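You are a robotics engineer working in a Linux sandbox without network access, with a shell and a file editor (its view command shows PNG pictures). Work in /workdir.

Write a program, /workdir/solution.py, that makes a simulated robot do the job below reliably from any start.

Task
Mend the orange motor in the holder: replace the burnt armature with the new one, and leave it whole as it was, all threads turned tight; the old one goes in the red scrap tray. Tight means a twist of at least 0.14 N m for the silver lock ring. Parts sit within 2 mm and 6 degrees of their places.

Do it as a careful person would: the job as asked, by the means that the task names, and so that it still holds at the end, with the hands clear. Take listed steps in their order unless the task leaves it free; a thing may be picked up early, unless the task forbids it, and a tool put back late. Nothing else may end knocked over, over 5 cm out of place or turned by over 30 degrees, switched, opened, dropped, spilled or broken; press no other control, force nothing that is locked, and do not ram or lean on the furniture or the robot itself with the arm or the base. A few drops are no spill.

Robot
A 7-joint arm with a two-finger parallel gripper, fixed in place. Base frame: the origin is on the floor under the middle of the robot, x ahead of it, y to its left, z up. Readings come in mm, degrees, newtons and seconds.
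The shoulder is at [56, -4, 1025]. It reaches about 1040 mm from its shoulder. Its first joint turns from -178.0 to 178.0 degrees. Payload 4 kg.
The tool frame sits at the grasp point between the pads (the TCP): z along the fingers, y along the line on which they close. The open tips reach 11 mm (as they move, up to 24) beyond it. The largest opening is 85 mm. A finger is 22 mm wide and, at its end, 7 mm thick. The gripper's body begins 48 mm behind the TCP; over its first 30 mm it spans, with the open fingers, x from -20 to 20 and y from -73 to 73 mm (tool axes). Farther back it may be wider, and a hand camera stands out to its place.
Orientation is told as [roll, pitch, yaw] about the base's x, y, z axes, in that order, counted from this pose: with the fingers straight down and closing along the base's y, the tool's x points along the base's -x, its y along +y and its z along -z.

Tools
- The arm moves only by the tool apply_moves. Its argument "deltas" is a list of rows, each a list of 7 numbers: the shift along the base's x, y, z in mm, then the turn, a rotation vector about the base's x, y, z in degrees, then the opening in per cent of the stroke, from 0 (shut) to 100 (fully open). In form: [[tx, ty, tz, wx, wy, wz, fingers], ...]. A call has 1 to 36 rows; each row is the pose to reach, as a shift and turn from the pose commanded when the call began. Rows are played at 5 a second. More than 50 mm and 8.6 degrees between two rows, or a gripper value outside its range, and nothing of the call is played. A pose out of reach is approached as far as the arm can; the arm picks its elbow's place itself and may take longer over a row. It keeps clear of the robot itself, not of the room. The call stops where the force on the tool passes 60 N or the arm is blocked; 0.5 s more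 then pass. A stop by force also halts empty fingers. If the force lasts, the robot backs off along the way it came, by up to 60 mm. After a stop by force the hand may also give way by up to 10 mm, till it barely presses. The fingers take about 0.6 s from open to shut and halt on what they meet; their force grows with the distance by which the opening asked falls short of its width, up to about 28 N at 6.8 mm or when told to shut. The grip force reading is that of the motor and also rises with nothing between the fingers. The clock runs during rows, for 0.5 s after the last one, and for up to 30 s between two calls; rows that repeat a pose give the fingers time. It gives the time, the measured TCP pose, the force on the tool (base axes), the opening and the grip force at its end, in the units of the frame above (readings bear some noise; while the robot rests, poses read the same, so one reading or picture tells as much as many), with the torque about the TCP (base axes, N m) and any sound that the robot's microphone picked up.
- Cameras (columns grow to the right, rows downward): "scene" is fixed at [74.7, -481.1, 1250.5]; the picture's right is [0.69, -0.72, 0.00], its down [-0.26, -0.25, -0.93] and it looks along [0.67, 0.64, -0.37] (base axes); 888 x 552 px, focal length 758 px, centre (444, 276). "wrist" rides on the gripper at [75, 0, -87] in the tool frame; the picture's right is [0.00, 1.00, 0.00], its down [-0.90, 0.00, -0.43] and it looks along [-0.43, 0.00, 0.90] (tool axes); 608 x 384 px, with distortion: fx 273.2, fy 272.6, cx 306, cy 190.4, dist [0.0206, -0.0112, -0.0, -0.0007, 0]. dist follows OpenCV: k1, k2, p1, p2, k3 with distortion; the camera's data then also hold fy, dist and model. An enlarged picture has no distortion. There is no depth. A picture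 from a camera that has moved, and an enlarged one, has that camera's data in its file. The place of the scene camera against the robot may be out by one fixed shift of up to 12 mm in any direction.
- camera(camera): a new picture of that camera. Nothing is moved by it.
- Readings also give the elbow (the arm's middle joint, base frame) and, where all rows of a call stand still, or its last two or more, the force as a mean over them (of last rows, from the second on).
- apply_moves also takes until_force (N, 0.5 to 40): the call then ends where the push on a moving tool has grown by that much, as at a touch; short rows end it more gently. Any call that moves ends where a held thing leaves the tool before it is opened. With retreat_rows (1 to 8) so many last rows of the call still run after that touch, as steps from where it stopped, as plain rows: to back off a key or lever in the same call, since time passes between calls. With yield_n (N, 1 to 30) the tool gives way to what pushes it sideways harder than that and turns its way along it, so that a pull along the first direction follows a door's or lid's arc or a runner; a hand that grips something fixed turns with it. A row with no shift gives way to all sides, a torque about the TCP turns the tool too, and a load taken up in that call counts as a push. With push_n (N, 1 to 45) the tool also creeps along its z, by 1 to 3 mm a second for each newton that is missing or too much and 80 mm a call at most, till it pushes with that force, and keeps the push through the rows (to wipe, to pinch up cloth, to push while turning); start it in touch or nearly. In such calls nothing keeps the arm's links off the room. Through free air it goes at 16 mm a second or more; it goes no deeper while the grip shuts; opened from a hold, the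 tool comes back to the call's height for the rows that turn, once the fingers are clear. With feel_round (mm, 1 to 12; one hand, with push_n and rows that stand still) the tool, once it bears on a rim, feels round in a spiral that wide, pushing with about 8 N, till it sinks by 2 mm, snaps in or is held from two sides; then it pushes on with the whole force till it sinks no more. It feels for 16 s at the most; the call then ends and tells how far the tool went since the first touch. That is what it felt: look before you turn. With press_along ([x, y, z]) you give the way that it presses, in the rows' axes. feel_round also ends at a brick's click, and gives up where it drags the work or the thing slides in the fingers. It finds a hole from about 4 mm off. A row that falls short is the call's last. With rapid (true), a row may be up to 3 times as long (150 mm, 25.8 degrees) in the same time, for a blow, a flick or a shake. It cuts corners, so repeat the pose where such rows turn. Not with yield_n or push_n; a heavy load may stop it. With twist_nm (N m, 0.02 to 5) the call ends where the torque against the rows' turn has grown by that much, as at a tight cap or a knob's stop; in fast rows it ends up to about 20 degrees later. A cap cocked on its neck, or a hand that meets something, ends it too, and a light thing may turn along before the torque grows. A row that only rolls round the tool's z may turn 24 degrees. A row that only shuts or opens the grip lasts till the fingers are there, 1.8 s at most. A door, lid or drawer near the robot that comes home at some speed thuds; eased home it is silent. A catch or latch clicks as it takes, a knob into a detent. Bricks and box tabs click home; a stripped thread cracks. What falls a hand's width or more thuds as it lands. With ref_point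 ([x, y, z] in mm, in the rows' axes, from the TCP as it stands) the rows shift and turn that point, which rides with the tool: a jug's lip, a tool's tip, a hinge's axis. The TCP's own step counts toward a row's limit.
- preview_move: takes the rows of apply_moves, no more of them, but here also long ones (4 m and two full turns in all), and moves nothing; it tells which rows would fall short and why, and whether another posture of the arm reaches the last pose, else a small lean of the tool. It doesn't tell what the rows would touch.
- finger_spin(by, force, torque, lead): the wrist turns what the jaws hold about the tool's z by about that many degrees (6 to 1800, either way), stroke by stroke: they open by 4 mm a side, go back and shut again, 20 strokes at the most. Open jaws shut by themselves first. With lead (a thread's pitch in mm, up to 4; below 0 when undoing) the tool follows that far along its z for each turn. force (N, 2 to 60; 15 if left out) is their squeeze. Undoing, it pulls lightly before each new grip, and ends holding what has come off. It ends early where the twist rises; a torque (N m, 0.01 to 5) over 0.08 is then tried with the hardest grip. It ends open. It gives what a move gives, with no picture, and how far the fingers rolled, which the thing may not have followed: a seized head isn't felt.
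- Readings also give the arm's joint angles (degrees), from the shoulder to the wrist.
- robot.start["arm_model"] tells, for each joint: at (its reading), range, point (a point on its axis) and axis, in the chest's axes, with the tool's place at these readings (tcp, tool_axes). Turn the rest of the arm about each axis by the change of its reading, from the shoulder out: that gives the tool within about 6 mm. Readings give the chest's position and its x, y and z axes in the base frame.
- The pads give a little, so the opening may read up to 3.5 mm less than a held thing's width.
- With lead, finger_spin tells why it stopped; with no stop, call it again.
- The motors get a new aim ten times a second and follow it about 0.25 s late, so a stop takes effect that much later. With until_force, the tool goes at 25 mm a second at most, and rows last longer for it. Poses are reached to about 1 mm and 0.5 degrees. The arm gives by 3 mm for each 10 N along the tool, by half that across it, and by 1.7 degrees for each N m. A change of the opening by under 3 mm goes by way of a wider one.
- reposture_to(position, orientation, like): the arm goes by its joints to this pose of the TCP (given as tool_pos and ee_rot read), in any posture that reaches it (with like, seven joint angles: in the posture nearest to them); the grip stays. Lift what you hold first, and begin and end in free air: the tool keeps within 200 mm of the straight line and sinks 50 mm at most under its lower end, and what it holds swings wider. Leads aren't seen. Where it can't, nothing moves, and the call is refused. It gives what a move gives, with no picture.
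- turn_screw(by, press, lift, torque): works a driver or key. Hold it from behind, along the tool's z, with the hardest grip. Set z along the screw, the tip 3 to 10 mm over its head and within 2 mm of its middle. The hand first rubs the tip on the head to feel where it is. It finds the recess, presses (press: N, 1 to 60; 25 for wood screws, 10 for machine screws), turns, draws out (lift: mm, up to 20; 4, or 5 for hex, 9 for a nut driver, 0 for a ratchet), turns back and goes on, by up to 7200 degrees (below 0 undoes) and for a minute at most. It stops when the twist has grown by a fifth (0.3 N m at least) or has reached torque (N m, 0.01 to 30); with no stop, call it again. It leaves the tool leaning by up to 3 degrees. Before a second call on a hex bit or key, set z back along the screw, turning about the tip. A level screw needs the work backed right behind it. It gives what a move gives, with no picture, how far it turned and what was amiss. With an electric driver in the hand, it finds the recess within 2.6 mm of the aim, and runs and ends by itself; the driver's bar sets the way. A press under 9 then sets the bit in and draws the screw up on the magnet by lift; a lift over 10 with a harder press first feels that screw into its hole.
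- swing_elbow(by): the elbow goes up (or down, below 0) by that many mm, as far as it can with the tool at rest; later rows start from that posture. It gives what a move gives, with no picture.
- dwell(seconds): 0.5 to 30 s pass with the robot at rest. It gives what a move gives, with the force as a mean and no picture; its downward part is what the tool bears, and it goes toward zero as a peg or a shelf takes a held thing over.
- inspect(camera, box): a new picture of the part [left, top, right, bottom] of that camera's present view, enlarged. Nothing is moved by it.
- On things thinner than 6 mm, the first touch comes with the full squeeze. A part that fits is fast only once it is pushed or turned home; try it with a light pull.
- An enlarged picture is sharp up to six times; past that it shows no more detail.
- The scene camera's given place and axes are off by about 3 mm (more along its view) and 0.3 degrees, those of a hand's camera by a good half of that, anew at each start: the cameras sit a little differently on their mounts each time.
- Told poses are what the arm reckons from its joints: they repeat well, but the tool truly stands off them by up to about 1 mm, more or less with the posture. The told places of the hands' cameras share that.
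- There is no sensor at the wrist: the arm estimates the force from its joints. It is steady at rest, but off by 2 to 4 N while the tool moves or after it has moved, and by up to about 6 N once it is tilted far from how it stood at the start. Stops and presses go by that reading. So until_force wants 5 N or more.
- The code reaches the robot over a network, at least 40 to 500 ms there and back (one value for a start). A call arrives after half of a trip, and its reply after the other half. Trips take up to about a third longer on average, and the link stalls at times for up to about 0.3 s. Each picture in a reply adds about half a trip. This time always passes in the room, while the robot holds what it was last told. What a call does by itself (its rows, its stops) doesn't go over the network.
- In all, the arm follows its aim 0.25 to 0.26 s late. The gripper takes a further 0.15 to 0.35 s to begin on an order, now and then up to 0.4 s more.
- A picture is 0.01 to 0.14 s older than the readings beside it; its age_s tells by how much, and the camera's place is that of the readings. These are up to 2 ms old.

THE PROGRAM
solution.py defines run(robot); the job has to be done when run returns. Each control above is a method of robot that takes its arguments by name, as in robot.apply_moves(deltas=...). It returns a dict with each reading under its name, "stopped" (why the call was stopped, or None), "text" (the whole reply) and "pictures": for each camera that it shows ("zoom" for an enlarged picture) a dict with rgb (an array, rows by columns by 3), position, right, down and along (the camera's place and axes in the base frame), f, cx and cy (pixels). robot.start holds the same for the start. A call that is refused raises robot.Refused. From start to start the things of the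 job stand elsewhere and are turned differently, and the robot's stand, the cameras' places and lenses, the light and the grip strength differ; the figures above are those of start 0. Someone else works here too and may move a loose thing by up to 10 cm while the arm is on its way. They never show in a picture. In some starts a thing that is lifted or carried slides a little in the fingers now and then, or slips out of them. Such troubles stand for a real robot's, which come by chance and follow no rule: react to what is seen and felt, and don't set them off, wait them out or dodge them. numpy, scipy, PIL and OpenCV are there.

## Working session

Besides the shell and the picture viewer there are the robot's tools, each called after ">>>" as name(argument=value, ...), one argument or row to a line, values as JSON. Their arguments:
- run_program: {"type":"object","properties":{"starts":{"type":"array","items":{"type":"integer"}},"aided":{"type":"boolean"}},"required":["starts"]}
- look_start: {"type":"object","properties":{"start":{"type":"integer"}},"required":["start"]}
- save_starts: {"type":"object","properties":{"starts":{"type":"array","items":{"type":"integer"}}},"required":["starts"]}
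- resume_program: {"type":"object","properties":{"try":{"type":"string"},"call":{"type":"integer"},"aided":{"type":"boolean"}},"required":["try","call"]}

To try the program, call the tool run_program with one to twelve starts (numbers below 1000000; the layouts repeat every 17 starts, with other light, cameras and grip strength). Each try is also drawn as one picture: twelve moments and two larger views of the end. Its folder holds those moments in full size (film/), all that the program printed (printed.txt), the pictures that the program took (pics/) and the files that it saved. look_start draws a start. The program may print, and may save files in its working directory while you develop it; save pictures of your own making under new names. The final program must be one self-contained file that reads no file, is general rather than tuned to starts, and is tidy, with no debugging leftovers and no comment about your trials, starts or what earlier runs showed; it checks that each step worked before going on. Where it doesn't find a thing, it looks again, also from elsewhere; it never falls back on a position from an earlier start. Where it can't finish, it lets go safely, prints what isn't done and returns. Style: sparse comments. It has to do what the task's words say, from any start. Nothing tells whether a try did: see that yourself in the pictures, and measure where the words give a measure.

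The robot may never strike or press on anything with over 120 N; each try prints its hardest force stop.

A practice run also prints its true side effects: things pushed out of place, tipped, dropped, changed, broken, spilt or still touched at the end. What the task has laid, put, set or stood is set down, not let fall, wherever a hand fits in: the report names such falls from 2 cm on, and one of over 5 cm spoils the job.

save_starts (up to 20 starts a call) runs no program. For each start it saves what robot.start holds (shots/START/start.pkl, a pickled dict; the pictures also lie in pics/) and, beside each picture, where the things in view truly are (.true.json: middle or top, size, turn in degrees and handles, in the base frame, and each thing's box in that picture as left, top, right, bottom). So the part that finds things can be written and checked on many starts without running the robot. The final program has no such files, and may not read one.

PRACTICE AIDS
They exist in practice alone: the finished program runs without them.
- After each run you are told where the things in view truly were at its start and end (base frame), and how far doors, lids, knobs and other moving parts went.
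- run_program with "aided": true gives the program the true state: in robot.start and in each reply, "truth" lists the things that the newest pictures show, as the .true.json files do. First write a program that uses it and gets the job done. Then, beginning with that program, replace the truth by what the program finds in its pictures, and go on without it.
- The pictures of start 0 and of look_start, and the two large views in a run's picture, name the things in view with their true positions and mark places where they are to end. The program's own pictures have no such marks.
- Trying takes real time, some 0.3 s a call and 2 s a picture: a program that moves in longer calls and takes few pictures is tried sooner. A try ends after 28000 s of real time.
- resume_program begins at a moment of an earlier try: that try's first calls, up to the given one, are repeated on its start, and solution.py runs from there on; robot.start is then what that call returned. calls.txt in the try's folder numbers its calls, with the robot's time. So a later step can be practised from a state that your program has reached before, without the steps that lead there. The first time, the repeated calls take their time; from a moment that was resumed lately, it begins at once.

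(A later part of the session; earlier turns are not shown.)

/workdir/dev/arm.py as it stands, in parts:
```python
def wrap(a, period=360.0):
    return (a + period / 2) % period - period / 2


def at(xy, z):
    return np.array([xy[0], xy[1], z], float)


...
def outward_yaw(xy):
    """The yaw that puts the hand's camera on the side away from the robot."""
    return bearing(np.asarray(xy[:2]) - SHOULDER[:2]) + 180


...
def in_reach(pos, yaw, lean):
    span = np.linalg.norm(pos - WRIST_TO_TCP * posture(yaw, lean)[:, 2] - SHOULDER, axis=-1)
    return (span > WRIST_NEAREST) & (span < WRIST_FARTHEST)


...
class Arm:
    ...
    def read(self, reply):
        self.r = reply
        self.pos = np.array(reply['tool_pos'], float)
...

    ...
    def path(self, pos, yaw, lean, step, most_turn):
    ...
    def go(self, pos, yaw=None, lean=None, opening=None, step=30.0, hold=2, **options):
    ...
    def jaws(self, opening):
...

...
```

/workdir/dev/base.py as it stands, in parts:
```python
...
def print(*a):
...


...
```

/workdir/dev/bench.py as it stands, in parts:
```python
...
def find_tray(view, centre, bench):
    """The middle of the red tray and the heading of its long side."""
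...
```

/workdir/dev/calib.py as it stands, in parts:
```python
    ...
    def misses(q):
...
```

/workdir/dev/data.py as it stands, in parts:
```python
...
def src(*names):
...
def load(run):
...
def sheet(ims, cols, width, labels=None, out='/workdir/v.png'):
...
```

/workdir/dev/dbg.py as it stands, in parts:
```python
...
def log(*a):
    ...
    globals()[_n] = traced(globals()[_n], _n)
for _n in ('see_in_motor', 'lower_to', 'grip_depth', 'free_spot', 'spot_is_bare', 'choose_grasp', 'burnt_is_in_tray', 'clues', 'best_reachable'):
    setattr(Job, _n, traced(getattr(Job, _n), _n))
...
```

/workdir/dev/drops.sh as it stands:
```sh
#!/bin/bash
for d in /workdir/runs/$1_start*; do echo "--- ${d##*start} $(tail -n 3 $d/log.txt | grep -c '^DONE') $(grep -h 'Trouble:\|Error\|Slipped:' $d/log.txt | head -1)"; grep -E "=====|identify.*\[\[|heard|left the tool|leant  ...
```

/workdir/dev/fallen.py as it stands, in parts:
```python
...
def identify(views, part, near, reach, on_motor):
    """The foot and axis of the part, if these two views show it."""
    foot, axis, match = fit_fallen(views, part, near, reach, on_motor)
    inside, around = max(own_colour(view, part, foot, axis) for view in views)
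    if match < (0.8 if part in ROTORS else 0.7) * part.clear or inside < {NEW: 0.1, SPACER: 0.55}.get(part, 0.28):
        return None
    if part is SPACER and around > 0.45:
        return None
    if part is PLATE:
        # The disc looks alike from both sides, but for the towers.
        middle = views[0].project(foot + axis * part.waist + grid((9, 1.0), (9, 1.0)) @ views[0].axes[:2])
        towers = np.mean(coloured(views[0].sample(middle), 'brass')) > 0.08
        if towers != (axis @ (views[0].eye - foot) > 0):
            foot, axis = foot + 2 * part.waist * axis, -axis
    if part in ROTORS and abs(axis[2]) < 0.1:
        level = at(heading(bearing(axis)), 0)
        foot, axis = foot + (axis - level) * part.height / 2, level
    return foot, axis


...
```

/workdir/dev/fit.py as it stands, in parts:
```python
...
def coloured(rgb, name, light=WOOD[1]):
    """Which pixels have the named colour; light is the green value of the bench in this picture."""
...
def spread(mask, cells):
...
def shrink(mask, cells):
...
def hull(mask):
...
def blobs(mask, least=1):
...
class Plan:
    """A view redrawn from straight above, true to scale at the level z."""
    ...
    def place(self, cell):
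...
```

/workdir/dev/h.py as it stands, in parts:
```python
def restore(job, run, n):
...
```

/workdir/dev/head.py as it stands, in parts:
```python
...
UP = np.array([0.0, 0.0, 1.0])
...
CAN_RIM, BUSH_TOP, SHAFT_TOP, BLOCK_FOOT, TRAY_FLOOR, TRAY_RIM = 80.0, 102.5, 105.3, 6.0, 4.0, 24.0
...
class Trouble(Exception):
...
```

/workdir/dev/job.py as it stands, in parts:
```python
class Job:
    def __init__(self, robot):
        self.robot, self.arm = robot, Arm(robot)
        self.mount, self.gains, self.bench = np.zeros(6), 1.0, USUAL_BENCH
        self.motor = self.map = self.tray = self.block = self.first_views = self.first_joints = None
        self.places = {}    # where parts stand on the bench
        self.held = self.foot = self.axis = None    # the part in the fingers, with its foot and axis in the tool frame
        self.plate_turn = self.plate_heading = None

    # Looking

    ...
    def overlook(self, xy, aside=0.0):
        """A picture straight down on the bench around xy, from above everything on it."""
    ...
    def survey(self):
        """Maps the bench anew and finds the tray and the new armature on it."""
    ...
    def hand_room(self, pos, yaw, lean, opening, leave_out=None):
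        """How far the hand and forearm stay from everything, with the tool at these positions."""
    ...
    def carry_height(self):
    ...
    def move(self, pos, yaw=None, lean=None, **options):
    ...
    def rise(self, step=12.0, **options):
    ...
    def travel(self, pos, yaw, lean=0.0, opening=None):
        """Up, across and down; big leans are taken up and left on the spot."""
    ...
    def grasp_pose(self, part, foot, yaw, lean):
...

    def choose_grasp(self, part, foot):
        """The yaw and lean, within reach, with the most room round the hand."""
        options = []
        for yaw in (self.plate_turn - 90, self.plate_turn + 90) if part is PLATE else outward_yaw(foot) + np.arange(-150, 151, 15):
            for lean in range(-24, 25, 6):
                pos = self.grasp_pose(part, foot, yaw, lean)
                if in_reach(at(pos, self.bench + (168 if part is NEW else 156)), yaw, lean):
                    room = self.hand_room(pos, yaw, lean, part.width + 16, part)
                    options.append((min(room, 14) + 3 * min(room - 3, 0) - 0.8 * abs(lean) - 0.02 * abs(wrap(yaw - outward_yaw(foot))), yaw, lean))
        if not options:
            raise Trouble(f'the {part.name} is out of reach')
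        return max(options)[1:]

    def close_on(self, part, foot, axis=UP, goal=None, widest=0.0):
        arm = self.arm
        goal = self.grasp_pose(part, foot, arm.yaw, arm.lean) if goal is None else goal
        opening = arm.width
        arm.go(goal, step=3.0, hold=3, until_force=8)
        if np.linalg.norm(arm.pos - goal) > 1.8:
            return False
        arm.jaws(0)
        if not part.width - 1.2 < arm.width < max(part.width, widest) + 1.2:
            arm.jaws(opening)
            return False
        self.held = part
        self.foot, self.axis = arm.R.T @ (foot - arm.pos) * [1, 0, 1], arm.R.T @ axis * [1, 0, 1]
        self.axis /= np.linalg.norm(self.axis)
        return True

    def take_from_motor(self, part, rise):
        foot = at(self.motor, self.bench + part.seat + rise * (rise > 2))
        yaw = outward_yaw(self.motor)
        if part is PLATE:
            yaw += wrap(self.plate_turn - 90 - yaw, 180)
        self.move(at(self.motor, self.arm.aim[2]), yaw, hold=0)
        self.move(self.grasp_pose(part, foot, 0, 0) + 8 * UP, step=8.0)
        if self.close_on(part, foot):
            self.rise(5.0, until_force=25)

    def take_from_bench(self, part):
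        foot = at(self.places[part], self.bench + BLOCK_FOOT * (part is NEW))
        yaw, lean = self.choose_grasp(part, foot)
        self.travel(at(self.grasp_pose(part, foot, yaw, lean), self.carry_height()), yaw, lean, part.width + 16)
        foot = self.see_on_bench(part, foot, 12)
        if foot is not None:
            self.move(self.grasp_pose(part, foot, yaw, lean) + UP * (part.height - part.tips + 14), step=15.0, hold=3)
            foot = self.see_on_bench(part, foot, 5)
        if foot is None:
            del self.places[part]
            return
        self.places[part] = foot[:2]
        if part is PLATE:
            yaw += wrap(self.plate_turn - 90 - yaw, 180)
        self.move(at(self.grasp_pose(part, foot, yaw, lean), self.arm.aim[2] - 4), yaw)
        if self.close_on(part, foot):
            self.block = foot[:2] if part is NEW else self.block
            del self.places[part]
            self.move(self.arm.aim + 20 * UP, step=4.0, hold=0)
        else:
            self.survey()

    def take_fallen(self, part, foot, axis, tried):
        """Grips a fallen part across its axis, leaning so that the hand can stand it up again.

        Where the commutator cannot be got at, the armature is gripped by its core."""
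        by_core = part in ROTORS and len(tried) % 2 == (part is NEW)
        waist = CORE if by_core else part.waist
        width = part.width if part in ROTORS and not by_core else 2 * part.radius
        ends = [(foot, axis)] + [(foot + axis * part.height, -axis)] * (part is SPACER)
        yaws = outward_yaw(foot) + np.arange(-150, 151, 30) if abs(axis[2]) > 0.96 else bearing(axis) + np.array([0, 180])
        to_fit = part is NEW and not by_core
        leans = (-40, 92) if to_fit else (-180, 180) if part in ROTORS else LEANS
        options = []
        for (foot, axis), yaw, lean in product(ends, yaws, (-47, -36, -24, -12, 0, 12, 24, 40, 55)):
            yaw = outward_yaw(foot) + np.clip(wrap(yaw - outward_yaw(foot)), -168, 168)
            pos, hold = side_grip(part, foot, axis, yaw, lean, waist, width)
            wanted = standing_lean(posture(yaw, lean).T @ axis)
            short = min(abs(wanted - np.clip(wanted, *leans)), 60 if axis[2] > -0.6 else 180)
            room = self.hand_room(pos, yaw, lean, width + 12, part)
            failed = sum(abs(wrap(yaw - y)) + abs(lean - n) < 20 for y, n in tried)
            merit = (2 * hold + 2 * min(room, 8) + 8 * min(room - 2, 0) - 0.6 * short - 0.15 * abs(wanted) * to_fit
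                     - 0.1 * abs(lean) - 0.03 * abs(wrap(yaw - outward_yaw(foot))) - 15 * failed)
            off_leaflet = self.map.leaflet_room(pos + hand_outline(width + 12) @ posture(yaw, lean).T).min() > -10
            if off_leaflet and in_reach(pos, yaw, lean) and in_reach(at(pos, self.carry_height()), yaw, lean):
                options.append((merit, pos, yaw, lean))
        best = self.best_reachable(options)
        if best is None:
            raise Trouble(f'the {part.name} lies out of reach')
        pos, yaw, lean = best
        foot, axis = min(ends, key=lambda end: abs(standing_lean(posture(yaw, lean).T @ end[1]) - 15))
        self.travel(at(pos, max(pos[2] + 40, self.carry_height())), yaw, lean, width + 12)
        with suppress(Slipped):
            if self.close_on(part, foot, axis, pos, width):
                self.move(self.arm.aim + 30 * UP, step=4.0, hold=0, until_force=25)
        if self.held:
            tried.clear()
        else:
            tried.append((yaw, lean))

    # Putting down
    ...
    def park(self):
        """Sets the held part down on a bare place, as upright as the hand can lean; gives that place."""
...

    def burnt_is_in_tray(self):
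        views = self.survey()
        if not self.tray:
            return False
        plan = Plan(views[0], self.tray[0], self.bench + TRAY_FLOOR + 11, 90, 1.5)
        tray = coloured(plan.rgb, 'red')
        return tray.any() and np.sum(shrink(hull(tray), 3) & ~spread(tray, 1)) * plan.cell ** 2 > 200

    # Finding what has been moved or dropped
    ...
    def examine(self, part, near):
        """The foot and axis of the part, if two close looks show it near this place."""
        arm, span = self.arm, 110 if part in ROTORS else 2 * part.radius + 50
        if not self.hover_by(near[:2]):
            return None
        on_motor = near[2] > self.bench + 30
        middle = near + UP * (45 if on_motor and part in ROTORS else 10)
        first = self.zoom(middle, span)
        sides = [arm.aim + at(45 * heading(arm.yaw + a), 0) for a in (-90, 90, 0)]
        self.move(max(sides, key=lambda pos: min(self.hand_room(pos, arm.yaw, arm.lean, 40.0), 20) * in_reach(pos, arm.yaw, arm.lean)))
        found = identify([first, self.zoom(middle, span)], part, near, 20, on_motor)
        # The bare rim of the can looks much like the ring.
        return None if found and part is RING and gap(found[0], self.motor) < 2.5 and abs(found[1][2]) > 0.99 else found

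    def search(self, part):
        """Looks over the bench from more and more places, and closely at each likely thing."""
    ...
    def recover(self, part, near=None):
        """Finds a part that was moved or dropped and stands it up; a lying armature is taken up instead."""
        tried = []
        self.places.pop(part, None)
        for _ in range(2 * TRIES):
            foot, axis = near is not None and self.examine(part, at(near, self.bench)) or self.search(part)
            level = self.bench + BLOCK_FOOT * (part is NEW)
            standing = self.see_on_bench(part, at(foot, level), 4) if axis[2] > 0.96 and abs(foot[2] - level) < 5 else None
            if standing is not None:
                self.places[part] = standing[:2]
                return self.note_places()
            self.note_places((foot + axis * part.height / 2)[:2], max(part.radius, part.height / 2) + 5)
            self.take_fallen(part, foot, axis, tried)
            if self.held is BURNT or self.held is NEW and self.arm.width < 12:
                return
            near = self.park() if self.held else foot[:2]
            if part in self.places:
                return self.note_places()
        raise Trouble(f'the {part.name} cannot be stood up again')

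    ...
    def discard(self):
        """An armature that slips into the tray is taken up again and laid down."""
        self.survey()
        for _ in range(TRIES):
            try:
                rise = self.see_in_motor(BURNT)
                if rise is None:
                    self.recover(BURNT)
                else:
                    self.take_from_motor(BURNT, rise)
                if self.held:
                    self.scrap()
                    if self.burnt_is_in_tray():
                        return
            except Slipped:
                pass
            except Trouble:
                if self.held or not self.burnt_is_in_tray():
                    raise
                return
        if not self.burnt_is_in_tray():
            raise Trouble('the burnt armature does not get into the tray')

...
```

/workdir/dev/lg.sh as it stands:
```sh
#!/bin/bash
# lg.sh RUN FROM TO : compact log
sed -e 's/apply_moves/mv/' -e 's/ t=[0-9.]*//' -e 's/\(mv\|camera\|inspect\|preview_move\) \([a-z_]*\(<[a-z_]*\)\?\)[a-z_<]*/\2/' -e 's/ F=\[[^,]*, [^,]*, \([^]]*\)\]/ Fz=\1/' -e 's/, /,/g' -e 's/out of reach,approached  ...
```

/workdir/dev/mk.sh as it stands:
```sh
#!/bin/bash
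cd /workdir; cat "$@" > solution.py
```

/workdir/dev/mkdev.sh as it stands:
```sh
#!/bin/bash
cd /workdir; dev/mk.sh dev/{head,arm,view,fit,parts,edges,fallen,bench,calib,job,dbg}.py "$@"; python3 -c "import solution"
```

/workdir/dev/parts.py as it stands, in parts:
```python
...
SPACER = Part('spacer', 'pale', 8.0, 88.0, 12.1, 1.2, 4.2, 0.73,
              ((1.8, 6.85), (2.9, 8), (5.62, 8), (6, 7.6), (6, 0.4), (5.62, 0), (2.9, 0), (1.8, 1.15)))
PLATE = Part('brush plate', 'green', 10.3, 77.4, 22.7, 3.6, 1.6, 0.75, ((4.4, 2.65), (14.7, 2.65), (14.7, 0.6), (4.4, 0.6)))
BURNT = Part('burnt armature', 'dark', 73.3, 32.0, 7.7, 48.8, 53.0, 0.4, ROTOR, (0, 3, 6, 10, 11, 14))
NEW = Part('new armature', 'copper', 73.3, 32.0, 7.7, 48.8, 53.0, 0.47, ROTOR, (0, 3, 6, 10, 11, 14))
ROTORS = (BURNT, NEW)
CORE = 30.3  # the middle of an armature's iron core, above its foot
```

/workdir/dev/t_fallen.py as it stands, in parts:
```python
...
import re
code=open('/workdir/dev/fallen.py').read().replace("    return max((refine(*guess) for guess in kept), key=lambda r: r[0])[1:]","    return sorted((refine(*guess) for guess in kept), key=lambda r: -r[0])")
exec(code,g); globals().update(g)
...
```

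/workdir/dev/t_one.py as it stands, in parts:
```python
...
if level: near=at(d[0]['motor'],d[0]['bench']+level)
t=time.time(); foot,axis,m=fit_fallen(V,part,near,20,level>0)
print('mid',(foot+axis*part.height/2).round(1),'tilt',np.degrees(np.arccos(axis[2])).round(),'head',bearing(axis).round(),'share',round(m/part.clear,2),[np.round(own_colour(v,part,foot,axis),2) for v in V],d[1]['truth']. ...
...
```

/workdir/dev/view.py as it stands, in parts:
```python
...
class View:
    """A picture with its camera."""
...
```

View /workdir/v.png

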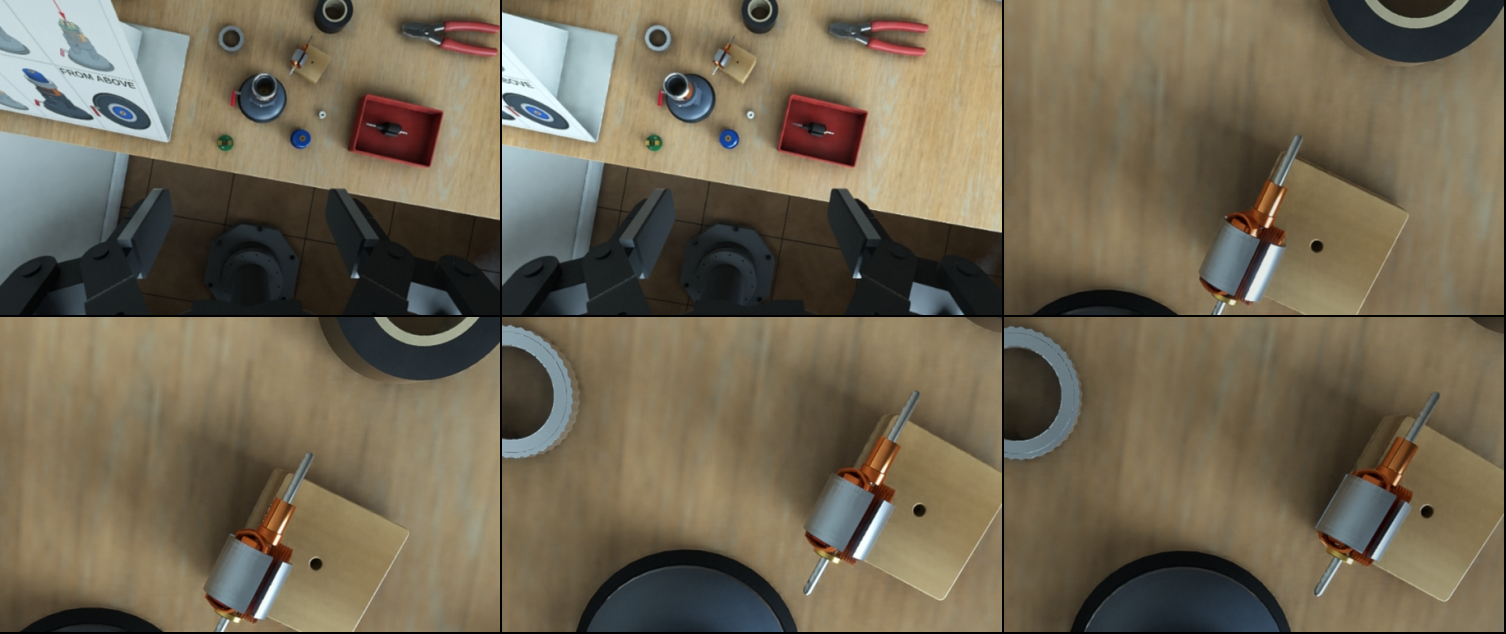

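```bash
cd /workdir && grep -h -B0 -A1 "fit_fallen \['\(burnt\|new\) armature" runs/03[02]_start*/log.txt runs/02[89]_start*/log.txt | grep -v '^--' | paste - - | grep -v "None" | sed -e 's/   > //g' -e 's/identify.*//' | cut -c1-120; python3 - <<'E'
import sys; sys.path.insert(0,'dev')
from data import *
d=load('032_start51')
print([(x['n'],x['where']) for x in d if 146<x['n']<210 and 'examine' in x['where']])
ims=[x['pic']['rgb'] for x in d if 146<x['n']<205 and 'examine' in x['where']][:6]
sheet(ims,3,450)
E
grep -n "clues" runs/032_start51/log.txt | head -3 | cut -c1-300
```

```text
fit_fallen ['burnt armature'] [[717.69, 113.42, 799.89], [0.32, -0.19, 0.93], 0.37]	
fit_fallen ['burnt armature'] [[717.81, 113.39, 800.61], [0.32, -0.19, 0.93], 0.36]	
fit_fallen ['burnt armature'] [[736.53, 102.64, 807.48], [-0.02, 0.06, 1.0], 0.35]	
fit_fallen ['burnt armature'] [[736.92, 111.74, 801.75], [-0.03, -0.06, 1.0], 0.35]	
fit_fallen ['burnt armature'] [[717.85, 113.46, 800.22], [0.32, -0.2, 0.93], 0.37]	
fit_fallen ['burnt armature'] [[736.8, 111.64, 800.28], [-0.03, -0.06, 1.0], 0.34]	
fit_fallen ['burnt armature'] [[731.46, 98.97, 813.56], [0.06, 0.11, 0.99], 0.35]	
fit_fallen ['burnt armature'] [[734.62, 100.7, 820.14], [0.02, 0.09, 1.0], 0.34]	
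fit_fallen ['burnt armature'] [[520.53, -35.93, 767.73], [-0.99, -0.16, 0.05], 0.51]	
fit_fallen ['burnt armature'] [[520.28, -35.95, 767.24], [-0.99, -0.16, 0.05], 0.51]	
fit_fallen ['new armature'] [[571.56, 50.68, 814.98], [0.37, 0.23, 0.9], 0.49]	
fit_fallen ['burnt armature'] [[663.33, -110.95, 766.69], [-0.08, 0.88, 0.46], 0.5]	
fit_fallen ['burnt armature'] [[655.59, -58.42, 792.42], [0.17, -0.87, -0.46], 0.35]	
fit_fallen ['burnt armature'] [[663.92, -111.66, 765.55], [-0.08, 0.89, 0.45], 0.48]	
fit_fallen ['burnt armature'] [[664.18, -111.15, 766.73], [-0.08, 0.88, 0.46], 0.5]	
fit_fallen ['burnt armature'] [[656.18, -58.36, 794.28], [0.16, -0.86, -0.48], 0.34]	
fit_fallen ['burnt armature'] [[636.85, 2.64, 809.93], [-0.02, 0.07, 1.0], 0.38]	
fit_fallen ['burnt armature'] [[607.34, -243.75, 767.57], [-0.12, -0.9, 0.42], 0.42]	
fit_fallen ['burnt armature'] [[606.97, -244.1, 766.6], [-0.11, -0.9, 0.43], 0.44]	
fit_fallen ['new armature'] [[629.69, -161.62, 778.76], [0.34, -0.93, 0.17], 0.38]	
fit_fallen ['new armature'] [[627.5, -161.75, 779.32], [0.39, -0.91, 0.15], 0.45]	
fit_fallen ['new armature'] [[627.84, -162.02, 780.54], [0.39, -0.91, 0.15], 0.44]	
fit_fallen ['new armature'] [[628.4, -161.67, 780.53], [0.38, -0.91, 0.16], 0.47]	
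fit_fallen ['new armature'] [[627.94, -162.09, 780.15], [0.39, -0.91, 0.16], 0.46]	
fit_fallen ['new armature'] [[631.52, -160.95, 779.53], [0.46, -0.87, 0.17], 0.46]	
fit_fallen ['new armature'] [[631.39, -160.99, 778.23], [0.46, -0.87, 0.16], 0.45]	
fit_fallen ['new armature'] [[631.55, -160.69, 779.77], [0.46, -0.88, 0.14], 0.44]	
fit_fallen ['new armature'] [[630.46, -160.84, 779.6], [0.49, -0.86, 0.14], 0.46]	
fit_fallen ['new armature'] [[630.64, -160.72, 778.97], [0.49, -0.86, 0.14], 0.44]	
fit_fallen ['new armature'] [[630.68, -161.07, 779.61], [0.49, -0.86, 0.14], 0.47]	
fit_fallen ['new armature'] [[630.87, -160.38, 779.89], [0.49, -0.86, 0.14], 0.47]	
fit_fallen ['new armature'] [[630.88, -160.49, 780.42], [0.49, -0.86, 0.14], 0.46]	
fit_fallen ['new armature'] [[630.3, -159.74, 778.93], [0.49, -0.86, 0.15], 0.46]	
fit_fallen ['new armature'] [[630.4, -159.58, 779.81], [0.5, -0.86, 0.14], 0.47]	
fit_fallen ['new armature'] [[629.35, -160.8, 777.83], [0.52, -0.84, 0.16], 0.5]	
fit_fallen ['new armature'] [[629.42, -160.54, 780.09], [0.52, -0.84, 0.16], 0.53]	
fit_fallen ['new armature'] [[632.62, -159.22, 778.73], [0.54, -0.83, 0.15], 0.46]	
fit_fallen ['new armature'] [[633.15, -159.35, 778.73], [0.55, -0.82, 0.15], 0.46]	
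fit_fallen ['new armature'] [[633.08, -159.39, 777.54], [0.55, -0.82, 0.15], 0.45]	
fit_fallen ['new armature'] [[633.22, -159.28, 778.26], [0.55, -0.82, 0.16], 0.44]	
fit_fallen ['new armature'] [[633.2, -159.29, 778.68], [0.55, -0.82, 0.15], 0.46]	
fit_fallen ['new armature'] [[633.1, -159.41, 779.32], [0.54, -0.83, 0.15], 0.47]	
[(156, 'examine<search<recover<discard'), (158, 'examine<search<recover<discard'), (160, 'examine<search<recover<discard'), (162, 'examine<search<recover<discard'), (168, 'examine<recover<discard'), (170, 'examine<recover<discard'), (176, 'examine<search<recover<discard'), (178, 'examine<search<recover<discard'), (190, 'examine<recover<discard'), (192, 'examine<recover<discard'), (199, 'examine<search<recover<discard'), (201, 'examine<search<recover<discard'), (209, 'examine<recover<discard')]
207:   > clues ['burnt armature'] [[918.59, 14.64, 760.27], [730.09, 106.14, 802.27], [752.09, 5.14, 760.27], [752.09, 4.14, 760.27], [747.09, 130.14, 760.27], [750.09, 104.64, 760.27], [695.59, -11.86, 760.27], [692.09, -12.86, 760.27]]
235:   > clues ['burnt armature'] [[730.09, 106.14, 802.27], [752.09, 3.64, 760.27], [747.09, 130.14, 760.27], [751.59, 6.14, 760.27], [750.59, 104.14, 760.27], [695.59, -11.36, 760.27], [695.09, -11.36, 760.27]]
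264:   > clues ['burnt armature'] [[730.09, 106.14, 802.27], [751.59, 5.64, 760.27], [752.09, 4.14, 760.27], [746.09, 130.64, 760.27], [750.59, 104.64, 760.27], [695.09, -11.86, 760.27], [691.09, -12.86, 760.27]]
```

View /workdir/v.png

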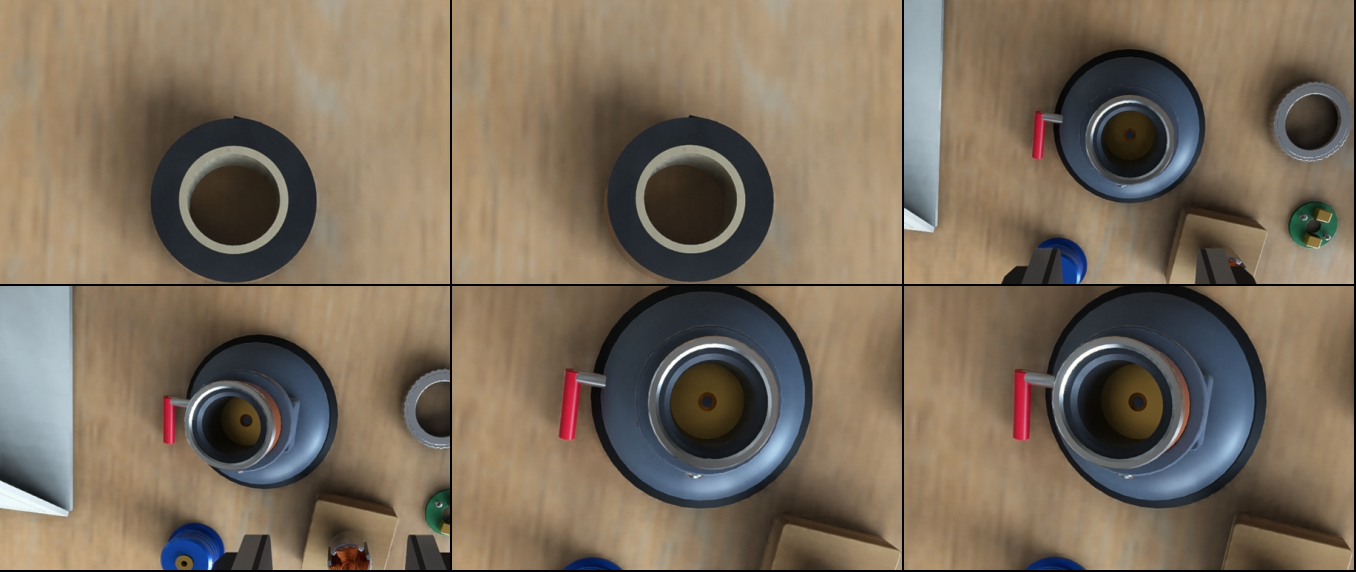

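```bash
cd /workdir && python3 - <<'E'
import sys; sys.path.insert(0,'dev')
from data import *
d=load('032_start53')
ims=[x['pic']['rgb'] for x in d if x['n'] in (260,262,271,273)]
d=load('032_start59')
ims+=[x['pic']['rgb'] for x in d if 'see_on_bench<take_from_bench' in x['where'] and x['part']=='brush plate'][:2]
sheet(ims,3,480)
E
cat dev/fit.py | sed -n 1,69p
```

```text
def hues(rgb):
    green = rgb[..., 1] + 5
    return np.log((rgb[..., 0] + 5) / green), np.log((rgb[..., 2] + 5) / green)


def coloured(rgb, name, light=WOOD[1]):
    """Which pixels have the named colour; light is the green value of the bench in this picture."""
    r, b = hues(rgb)
    level = rgb[..., 1] / light
    return {'blue': lambda: (b > 0.45) & (r < -0.2),
            'green': lambda: (r < -0.3) & (b < -0.05),
            'red': lambda: (r > 0.7) & (b > -0.3),
            'copper': lambda: (r > 0.5) & (b < -0.5),
            'brass': lambda: (r > 0.0) & (r < 0.45) & (b < -0.55),
            'grey': lambda: (np.abs(r) < 0.12) & (b > -0.17) & (b < 0.25) & (level > 0.33),
            'pale': lambda: coloured(rgb, 'grey', light) & (level > 0.55),
            'dark': lambda: (rgb.max(-1) < 0.45 * light) & (np.abs(r) < 0.45),
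            'wood': lambda: (np.abs(r - 0.19) < 0.11) & (np.abs(b + 0.28) < 0.16) & (level > 0.55)}[name]()


def spread(mask, cells):
    return cv2.dilate(mask.astype(np.uint8), cv2.getStructuringElement(cv2.MORPH_ELLIPSE, (2 * cells + 1,) * 2)) > 0


def shrink(mask, cells):
    return ~spread(~mask, cells)


def hull(mask):
    corners = cv2.convexHull(np.argwhere(mask)[:, ::-1].astype(np.int32))
    return cv2.fillConvexPoly(np.zeros(mask.shape, np.uint8), corners, 1) > 0


def blobs(mask, least=1):
    n, labels, stats, centres = cv2.connectedComponentsWithStats(mask.astype(np.uint8))
    return [(centres[k], stats[k], labels == k) for k in range(1, n) if stats[k, 4] >= least]


class Plan:
    """A view redrawn from straight above, true to scale at the level z."""

    def __init__(self, view, centre, z, half, cell):
        self.cell, self.z = cell, z
        n = int(half / cell)
        self.origin = np.asarray(centre[:2], float) - n * cell
        k = np.arange(2 * n + 1) * cell
        self.xy = np.stack(np.meshgrid(k, k), -1) + self.origin
        self.pixels = view.project(np.dstack([self.xy, np.full(self.xy.shape[:2], z)]))
        self.seen = view.inside(self.pixels)
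        self.rgb = view.sample(self.pixels)

    def place(self, cell):
        return self.origin + np.asarray(cell, float) * self.cell


def trace(view, points, outward, reach, contrast):
    """Finds the edge near each model point; gives its pixel, the image normal and its strength."""
    t = np.linspace(-reach, reach, 2 * int(np.ceil(reach / 0.1)) + 1)
    line = view.project(points[:, None] + outward[:, None] * t[:, None])
    c = gaussian_filter1d(view.sample(line), 1.5, axis=1, order=1, mode='nearest')
    g = np.linalg.norm(c, axis=-1) if contrast is None else -c @ contrast
    g[~view.inside(line, 2)] = 0
    k = np.clip((g * (1 - 0.4 * (t / reach) ** 2)).argmax(1), 1, len(t) - 2)
    i = np.arange(len(k))
    lo, mid, hi = g[i, k - 1], g[i, k], g[i, k + 1]
    sub = np.clip(0.5 * (hi - lo) / np.maximum(2 * mid - lo - hi, 1e-6), -1, 1)
    return points + outward * (t[k] + sub * (t[1] - t[0]))[:, None], mid
```

View /workdir/v.png

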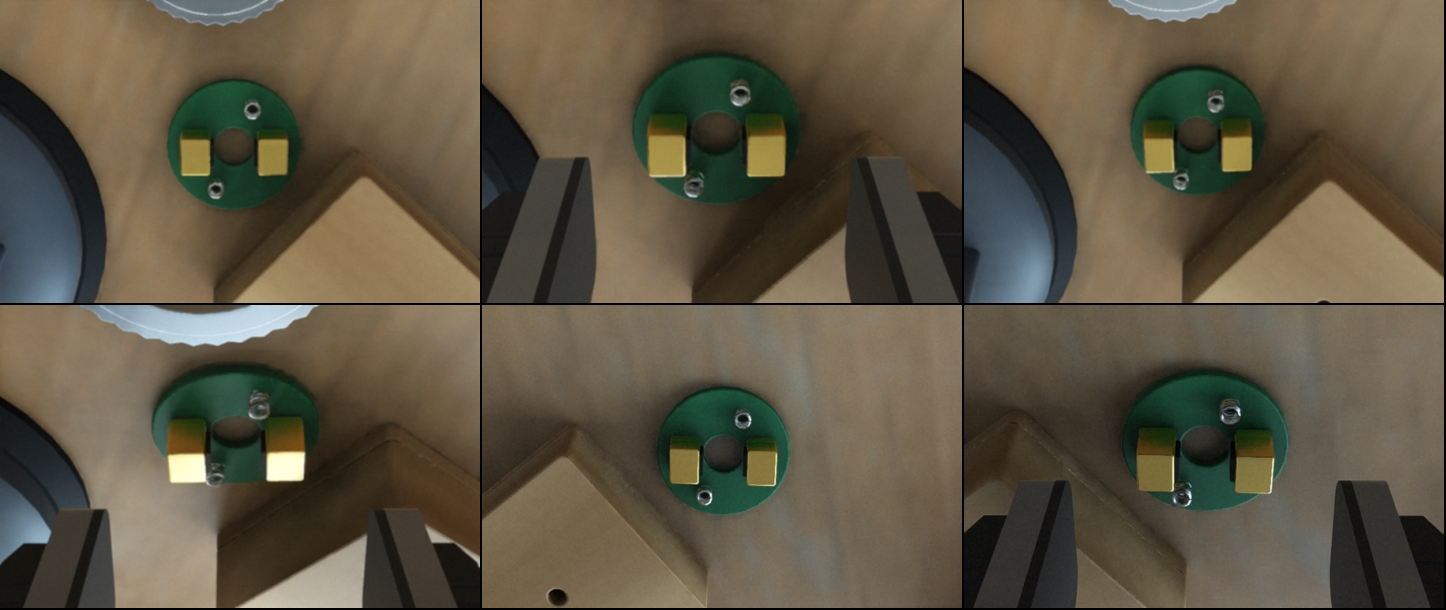

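```bash
cd /workdir && cp dev/job.py dev/job_032.py && python3 - <<'E'
import re
p='dev/job.py'; s=open(p).read()
def rep(a,b,n=1):
    global s
    assert s.count(a)==n,(a,s.count(a))
    s=s.replace(a,b)
rep('''        self.plate_turn = self.plate_heading = None

''','''        self.plate_turn = self.plate_heading = None    # the line of the brush towers, now and as it was in the motor
        self.misses = []    # the yaws and leans of the grips that have failed since the last good one

''')
rep('''    def choose_grasp(self, part, foot):
        """The yaw and lean, within reach, with the most room round the hand."""
        options = []
        for yaw in (self.plate_turn - 90, self.plate_turn + 90) if part is PLATE else outward_yaw(foot) + np.arange(-150, 151, 15):
            for lean in range(-24, 25, 6):
                pos = self.grasp_pose(part, foot, yaw, lean)
                if in_reach(at(pos, self.bench + (168 if part is NEW else 156)), yaw, lean):
                    room = self.hand_room(pos, yaw, lean, part.width + 16, part)
                    options.append((min(room, 14) + 3 * min(room - 3, 0) - 0.8 * abs(lean) - 0.02 * abs(wrap(yaw - outward_yaw(foot))), yaw, lean))
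        if not options:
            raise Trouble(f'the {part.name} is out of reach')
        return max(options)[1:]

    def close_on(self, part, foot, axis=UP, goal=None, widest=0.0):
        arm = self.arm
        goal = self.grasp_pose(part, foot, arm.yaw, arm.lean) if goal is None else goal
        opening = arm.width
        arm.go(goal, step=3.0, hold=3, until_force=8)
        if np.linalg.norm(arm.pos - goal) > 1.8:
            return False
        arm.jaws(0)
        if not part.width - 1.2 < arm.width < max(part.width, widest) + 1.2:
            arm.jaws(opening)
            return False
        self.held = part
''','''    def choose_grasp(self, part, foot):
        """The yaw, lean and width of the grip with the most room round the hand; a hemmed-in plate is gripped crosswise."""
        grips = [(outward_yaw(foot) + turn, part.width) for turn in range(-150, 151, 15)]
        if part is PLATE:
            grips = [(self.plate_turn + turn, part.width if turn % 180 else TOWER) for turn in range(0, 360, 90)]
        options = []
        for (yaw, width), lean in product(grips, range(-24, 25, 6)):
            pos = self.grasp_pose(part, foot, yaw, lean)
            if in_reach(at(pos, self.bench + (168 if part is NEW else 156)), yaw, lean):
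                room = self.hand_room(pos, yaw, lean, width + 16, part)
                missed = sum(abs(wrap(yaw - y, 180)) < 25 for y, _ in self.misses)
                options.append((min(room, 14) + 3 * min(room - 3, 0) - 0.8 * abs(lean) - 0.02 * abs(wrap(yaw - outward_yaw(foot)))
                                - 20 * missed - 22 * (width < part.width), yaw, lean, width))
        if not options:
            raise Trouble(f'the {part.name} is out of reach')
        return max(options)[1:]

    def close_on(self, part, foot, width, axis=UP, goal=None):
        arm = self.arm
        goal = self.grasp_pose(part, foot, arm.yaw, arm.lean) if goal is None else goal
        opening = arm.width
        self.misses.append((arm.yaw, arm.lean))
        arm.go(goal, step=3.0, hold=3, until_force=8)
        if np.linalg.norm(arm.pos - goal) > 1.8:
            return False
        arm.jaws(0)
        if not min(part.width, width) - 1.2 < arm.width < max(part.width, width) + 1.2:
            arm.jaws(opening)
            return False
        self.held, self.misses = part, []
''')
rep('''        if self.close_on(part, foot):
            self.rise(5.0''','''        if self.close_on(part, foot, part.width):
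            self.rise(5.0''')
rep('''        yaw, lean = self.choose_grasp(part, foot)
        self.travel(at(self.grasp_pose(part, foot, yaw, lean), self.carry_height()), yaw, lean, part.width + 16)
''','''        yaw, lean, width = self.choose_grasp(part, foot)
        self.travel(at(self.grasp_pose(part, foot, yaw, lean), self.carry_height()), yaw, lean, part.width + 16)
''')
rep('''            yaw += wrap(self.plate_turn - 90 - yaw, 180)
        self.move(at(self.grasp_pose(part, foot, yaw, lean), self.arm.aim[2] - 4), yaw)
        if self.close_on(part, foot):
            self.block = foot[:2] if part is NEW else self.block
            del self.places[part]
            self.move(self.arm.aim + 20 * UP, step=4.0, hold=0)
        else:
''','''            yaw += wrap(self.plate_turn - yaw, 90)
        self.move(at(self.grasp_pose(part, foot, yaw, lean), self.arm.aim[2] - 4), yaw, opening=width + 16)
        if self.close_on(part, foot, width):
            self.block = foot[:2] if part is NEW else self.block
            del self.places[part]
            self.move(self.arm.aim + 20 * UP, step=4.0, hold=0)
            if width < part.width:
                self.park()
        else:
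''')
rep('def take_fallen(self, part, foot, axis, tried):','def take_fallen(self, part, foot, axis):')
rep('len(tried) % 2','len(self.misses) % 2')
rep('''            failed = sum(abs(wrap(yaw - y)) + abs(lean - n) < 20 for y, n in tried)
''','''            missed = sum(abs(wrap(yaw - y)) + abs(lean - n) < 20 for y, n in self.misses)
''')
rep('- 15 * failed)','- 15 * missed)')
rep('''            if self.close_on(part, foot, axis, pos, width):
                self.move(self.arm.aim + 30 * UP, step=4.0, hold=0, until_force=25)
        if self.held:
            tried.clear()
        else:
            tried.append((yaw, lean))
''','''            if self.close_on(part, foot, width, axis, pos):
                self.move(self.arm.aim + 30 * UP, step=4.0, hold=0, until_force=25)
''')
rep('''        tried = []
        self.places.pop(part, None)''','''        self.places.pop(part, None)''')
rep('self.take_fallen(part, foot, axis, tried)','self.take_fallen(part, foot, axis)')
rep('''    def burnt_is_in_tray(self):
        views = self.survey()
        if not self.tray:
            return False
        plan = Plan(views[0], self.tray[0], self.bench + TRAY_FLOOR + 11, 90, 1.5)
        tray = coloured(plan.rgb, 'red')
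        return tray.any() and np.sum(shrink(hull(tray), 3) & ~spread(tray, 1)) * plan.cell ** 2 > 200
''','''    def see_in_tray(self):
        """The place where something lies in the tray, if anything does."""
        views = self.survey()
        if not self.tray:
            return None
        plan = Plan(views[0], self.tray[0], self.bench + TRAY_FLOOR + 11, 90, 1.5)
        tray = coloured(plan.rgb, 'red')
        things = blobs(shrink(hull(tray), 3) & ~spread(tray, 1), 200 / plan.cell ** 2) if tray.any() else []
        return plan.place(max(things, key=lambda b: b[1][4])[0]) if things else None
''')
rep('''                    self.recover(BURNT)
                else:''','''                    self.recover(BURNT, self.see_in_tray())
                else:''')
rep('''                    if self.burnt_is_in_tray():
                        return''','''                    if self.see_in_tray() is not None:
                        return''')
rep('if self.held or not self.burnt_is_in_tray():','if self.held or self.see_in_tray() is None:')
rep('        if not self.burnt_is_in_tray():','        if self.see_in_tray() is None:')
rep("arm, span = self.arm, 110 if part in ROTORS else 2 * part.radius + 50","arm, span = self.arm, 125 if part in ROTORS else 2 * part.radius + 50")
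rep("part, near, 20, on_motor)","part, near, 32 if part in ROTORS and not on_motor else 20, on_motor)")
open(p,'w').write(s)
p='dev/parts.py'; s=open(p).read()
rep('''CORE = 30.3  # the middle of an armature's iron core, above its foot
''','''CORE = 30.3  # the middle of an armature's iron core, above its foot
TOWER = 6.5  # the width of a brush tower
''')
open(p,'w').write(s)
p='dev/fallen.py'; s=open(p).read()
rep('''    if match < (0.8 if part in ROTORS else 0.7) * part.clear or inside < {NEW: 0.1, SPACER: 0.55}.get(part, 0.28):
''','''    share = {NEW: 0.8, BURNT: 1.05 if on_motor else 0.9}.get(part, 0.7)
    if match < share * part.clear or inside < {NEW: 0.1, SPACER: 0.55}.get(part, 0.28):
''')
open(p,'w').write(s)
p='dev/dbg.py'; s=open(p).read()
rep("'burnt_is_in_tray'","'see_in_tray'")
open(p,'w').write(s)
E
sed -i 's/near,20,level>0/near,int(sys.argv[6]) if len(sys.argv)>6 else 20,level>0/' dev/t_one.py
python3 dev/t_one.py 032_start58 257 259 "new armature" 0 32; python3 dev/t_one.py 032_start58 281 283 "new armature" 0 40; cat dev/h.py
python3 - <<'E'
import sys; sys.path.insert(0,'/workdir/dev')
from data import *
import glob
g=src('head','arm','view','fit','parts','edges','fallen','bench','calib','job'); globals().update(g)
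for run in sorted(glob.glob('/workdir/runs/03[12]_start*')):
    d=load(run.split('/')[-1]); out=[]
    for x in d:
        if 'burnt_is_in_tray' in x['where'] or ('survey<search<recover<discard' in x['where']):
            v=View(x['pic'],x['mount'],x['gains']); t=find_tray(v,x['motor'],x['bench'])
            if not t: out.append('no tray'); continue
            plan=Plan(v,t[0],x['bench']+15,90,1.5); tray=coloured(plan.rgb,'red')
            b=blobs(shrink(hull(tray),3)&~spread(tray,1),10)
            out.append([int(k[1][4]*2.25) for k in b])
    print(run[-8:],out[:8])
E
```

```text
mid [754.5  56.2 793.6] tilt 86.0 head -19.0 share 0.76 [array([0.15, 0.  ]), array([0.16, 0.  ])] {'name': 'new armature', 'centre': [754.0, 55.0, 791.0], 'size': [23.0, 23.0, 73.0], 'yaw': -110.0, 'tilt': 90, 'foot_top_z': [778.0, 805.0]} 45
mid [754.2  56.2 791.5] tilt 86.0 head -19.0 share 1.03 [array([0.15, 0.  ]), array([0.16, 0.  ])] {'name': 'new armature', 'centre': [754.0, 55.0, 791.0], 'size': [23.0, 23.0, 73.0], 'yaw': -110.0, 'tilt': 90, 'foot_top_z': [778.0, 805.0]} 47


def restore(job, run, n):
    snap = pickle.load(open(f'/workdir/runs/{run}/snap.pkl', 'rb'))[n]
    for k in ('motor', 'bench', 'mount', 'gains', 'tray', 'foot', 'axis', 'plate_turn', 'plate_heading'):
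        setattr(job, k, snap[k])
    job.block = snap.get('block')
    job.held = PARTS.get(snap['held'])
    job.places = {PARTS[k]: v for k, v in snap['places'].items()}
    job.arm.grip = snap['grip']
    views = []
    for d in pickle.load(open(f'/workdir/runs/{run}/data.pkl', 'rb')):
        if d['where'].startswith('overlook<survey') and d['n'] <= n:
            views.append(View(dict(d['pic'], rgb=cv2.imdecode(d['pic']['rgb'], 1)), job.mount, job.gains))
    job.first_views, job.map, job.first_joints = views[:2], BenchMap(views[-2:], job.motor, job.bench), job.arm.joints
    job.note_places()
    todo = STATE['todo']
    del todo[:len(todo) - snap['todo']]
_start34 [[778], [722]]
_start37 [[695], [668]]
_start38 [[733], [672]]
_start39 [[771], [740]]
_start40 [[812], [771]]
_start43 [[778], [722]]
_start44 [[783], [695]]
_start45 [[837], [792]]
_start46 [[789], [787]]
_start47 [[776], [767]]
_start49 [[749], [666]]
_start50 [[859], [834]]
_start51 [[929], [796], [922], [814], [963], [832], [929], [803]]
_start52 [[], [], [], [], [758], [722]]
_start53 [[823], [778]]
_start56 [[733], [688]]
_start58 [[569], [560], [560], [555], [706], [643]]
_start59 [[803], [742]]
_start65 [[675], [571]]
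_start67 [[841], [758], [852], [738], [805], [733], [756], [702]]
```

```bash
cd /workdir && cat dev/x3.py dev/x5.py; for s in 53 56 59; do grep -n "choose_grasp \['brush plate" -B3 runs/032_start$s/log.txt | head -4 | cut -c1-150; done; grep -A3 "DROP burnt" runs/032_start51/log.txt | cut -c1-150;  grep -A3 "DROP new" runs/032_start58/log.txt | cut -c1-150; sed -n 250,256p runs/032_start53/calls.txt | cut -c1-120; grep -E "^25[0-6] " runs/032_start53/log.txt | cut -c1-100
```

```text
def dev_main(job, todo):
    restore(job, '018_start120', 104)
    trial(job, BURNT, 0, 60, 15)
    trial(job, NEW, 0, 60, 15)


def dev_main(job, todo):
    job.find_motor()
    job.survey()
    job.calibrate()
    job.see_in_motor(RING)
    job.over_ring(0.0)
    for k in range(10):
        job.move(at(job.motor, job.arm.aim[2]), job.turned(150), 0.0, opening=RING.width + 14)
        if 'come off' in job.arm.spin(by=-170, force=40, lead=-1.0):
            break
        job.close_up(RING, at(job.motor, job.bench + RING.seat))
268-201 t= inspect see_in_motor<install [new armature]
269-   > fit_outline ['new armature'] [[580.06, 104.79, 790.57], 0.52]
270-   > see_in_motor ['new armature'] -1.2
271:   > choose_grasp ['brush plate'] [200.0, -24]
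275-209 t= inspect see_in_motor<install [new armature]
276-   > fit_outline ['new armature'] [[580.27, 57.09, 791.6], 0.52]
277-   > see_in_motor ['new armature'] -0.38
278:   > choose_grasp ['brush plate'] [165.0, 0]
262-196 t= inspect see_in_motor<install [new armature]
263-   > fit_outline ['new armature'] [[630.61, 4.71, 790.87], 0.48]
264-   > see_in_motor ['new armature'] -0.9
265:   > choose_grasp ['brush plate'] [169.0, -6]
===== DROP burnt armature ['discard', 'scrap', 'travel', 'move'] [-15.07, -173.74, 166.73]
146 t=339.8 apply_moves travel<scrap<discard [burnt armature] pos=[712.6, -97.0, 926.8] rot=[0.0, -0.2, 87.5] F=[-2.2, 2.5, 0.5] w=16.0 q=[-3, 56, 19,
147 t=343.8 apply_moves travel<see_in_motor<discard [burnt armature] pos=[729.6, 106.1, 915.0] rot=[0.0, 0.2, -170.9] F=[-0.8, 1.2, -0.9] w=23.9 q=[9,
148 t= inspect see_in_motor<discard [burnt armature]
===== DROP new armature ['install', 'fit_in', 'travel', 'move'] [34.41, -35.35, 167.05]
239 t=609.6 apply_moves travel<fit_in<install [new armature] pos=[691.7, 93.6, 927.0] rot=[0.0, 0.1, -171.1] F=[0.8, -0.1, -0.8] w=15.1 q=[16, 52, 22,
240 t=610.9 apply_moves travel<see_in_motor<install [new armature] pos=[680.2, 106.2, 915.5] rot=[-0.1, 0.0, -170.2] F=[0.5, 0.2, -1.1] w=24.5 q=[18, 
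241 t= inspect see_in_motor<install [new armature]
250 625.7 s apply_moves
251 626.2 s inspect
252 628.1 s apply_moves
253 630.3 s apply_moves
254 633.4 s apply_moves
255 636.9 s apply_moves
256 637.4 s camera
250 t=625.7 apply_moves take_from_bench<install [brush plate] pos=[635.7, 47.8, 809.1] rot=[0.0, -24
251 t= inspect see_on_bench<take_from_bench<install [brush plate]
252 t=628.1 apply_moves take_from_bench<install [brush plate] pos=[635.4, 47.0, 804.9] rot=[0.0, -24
253 t=630.3 apply_moves close_on<take_from_bench<install [brush plate] pos=[635.5, 47.2, 799.0] rot=
254 t=633.4 apply_moves rise<travel<overlook<survey<take_from_bench<install [brush plate] pos=[635.5
255 t=636.9 apply_moves travel<overlook<survey<take_from_bench<install [brush plate] pos=[449.2, 98.
256 t= camera overlook<survey<take_from_bench<install [brush plate]
```

```bash
cd /workdir && cat > dev/r.py <<'E'


CASES = [('032_start53', 200, 1), ('032_start56', 208, 1), ('032_start59', 195, 1), ('032_start51', 147, 0), ('032_start58', 240, 0)]


def dev_main(job, todo):
    import re
    for run, n, skip in CASES:
        line = next(l for l in open(f'/workdir/runs/{run}/log.txt') if l.startswith(f'{n} '))
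        if np.linalg.norm(job.arm.pos - eval(re.search(r'pos=(\[[^]]*\])', line).group(1))) < 1:
            break
    else:
        raise Trouble('unknown case')
    restore(job, run, n)
    del todo[:skip]
    for _ in range(STEPS):
        todo[0][1]()
        todo.pop(0)
    job.overlook(job.motor)


STEPS = 1
E
dev/mkdev.sh dev/h.py dev/r.py
```

```text
(no output)
```

>>> resume_program(
  try="032_start53",
  call=200,
  aided=true,
)

```text
start 53: the program ran to its end; ended at 777 s after 117 calls; force stops 0; side effects: none; picture: runs/033_start53/film.png
truly, at the start (base frame, mm): new armature middle [605.0, 8.0, 802.0], turned -119.0 degrees; blue end bell middle [580.0, 105.0, 851.0], turned -90.0 degrees; silver lock ring middle [580.0, 105.0, 840.0], turned -90.0 degrees; red scrap tray top [560.0, -130.0, 764.0], turned -93.0 degrees; beech block middle [605.0, 8.0, 770.0], turned -111.0 degrees; motor leaflet middle [584.0, 442.0, 893.0], turned -89.0 degrees; insulating tape middle [745.0, 10.0, 769.0], turned 90.0 degrees; red scrap tray middle [560.0, -130.0, 772.0], turned -93.0 degrees
truly, at the end (base frame, mm): new armature middle [580.0, 105.0, 829.0], turned -109.0 degrees; green brush plate middle [626.0, 44.0, 765.0], turned -69.0 degrees; cream shaft spacer middle [660.0, 135.0, 764.0], turned -91.0 degrees; blue end bell middle [521.0, 26.0, 771.0], turned -91.0 degrees; silver lock ring middle [671.0, 66.0, 765.0], turned -2.0 degrees; burnt armature middle [557.0, -118.0, 775.0], turned 176.0 degrees; red scrap tray top [560.0, -131.0, 764.0], turned -93.0 degrees; beech block middle [606.0, 7.0, 770.0], turned -112.0 degrees; insulating tape middle [745.0, 10.0, 769.0], turned 90.0 degrees; red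 scrap tray middle [560.0, -131.0, 772.0], turned -93.0 degrees; flat parts box lid middle [893.0, 34.0, 773.0], turned to -0.0 degrees (shut 0.0, open 170.0); flat parts box middle [893.0, 34.0, 765.0], turned 114.0 degrees; silver hex driver middle [874.0, -26.0, 763.0], turned 90.0 degrees; fan bag middle [893.0, 85.0, 762.0], turned 90.0 degrees; pliers middle [753.0, -198.0, 768.0], turned 94.0 degrees; purple speed controller middle [906.0, 134.0, 765.0], turned 62.0 degrees
truly, parts that move: flat parts box lid turns from 0 (shut) to 170 (open) degrees: -0 at the start, -0 to -0 on the way, -0 at the end
FAILED , in dev_main
    todo[0][1]()
    ~~~~~~~~~~^^
  File "solution.py", line 1439, in install
    raise Trouble(f'the {part.name} cannot be fitted')
<run_path>.Trouble: the brush plate cannot be fitted
```

```bash
cd /workdir && dev/lg.sh 033_start53 0 60 200 | grep -E "choose_grasp|close_on|TOUCH|MOVED" | sed -e 's/ q=\[[^]]*\]//' | tail -n +2
```

```text
   > choose_grasp ['brush plate'] [200.0,-24,22.7]
1 travel<take_from_bench [brush plate] pos=[635.4,47.7,914.9] rot=[0.2,-24.1,-160.1] Fz=0.2 w=39.3 MOVED brush plate [626.0,44.0,765.0] yaw -69.0 tilt 0 MOVED spacer [660.0,1
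6 close_on<take_from_bench [brush plate] pos=[636.6,48.4,800.1] rot=[-0.1,-24.3,-159.0] Fz=2.5 w=38.7 !! stopped in row 5: TOUCH
   > choose_grasp ['brush plate'] [201.0,0,22.7]
17 close_on<take_from_bench [brush plate] pos=[626.9,43.4,802.6] rot=[0.0,-0.1,-159.0] Fz=2.8 w=38.7 !! stopped in row 4: TOUCH
   > choose_grasp ['brush plate'] [111.0,0,6.5]
   > choose_grasp ['brush plate'] [110.0,0,6.5]
   > choose_grasp ['brush plate'] [111.0,0,6.5]
```

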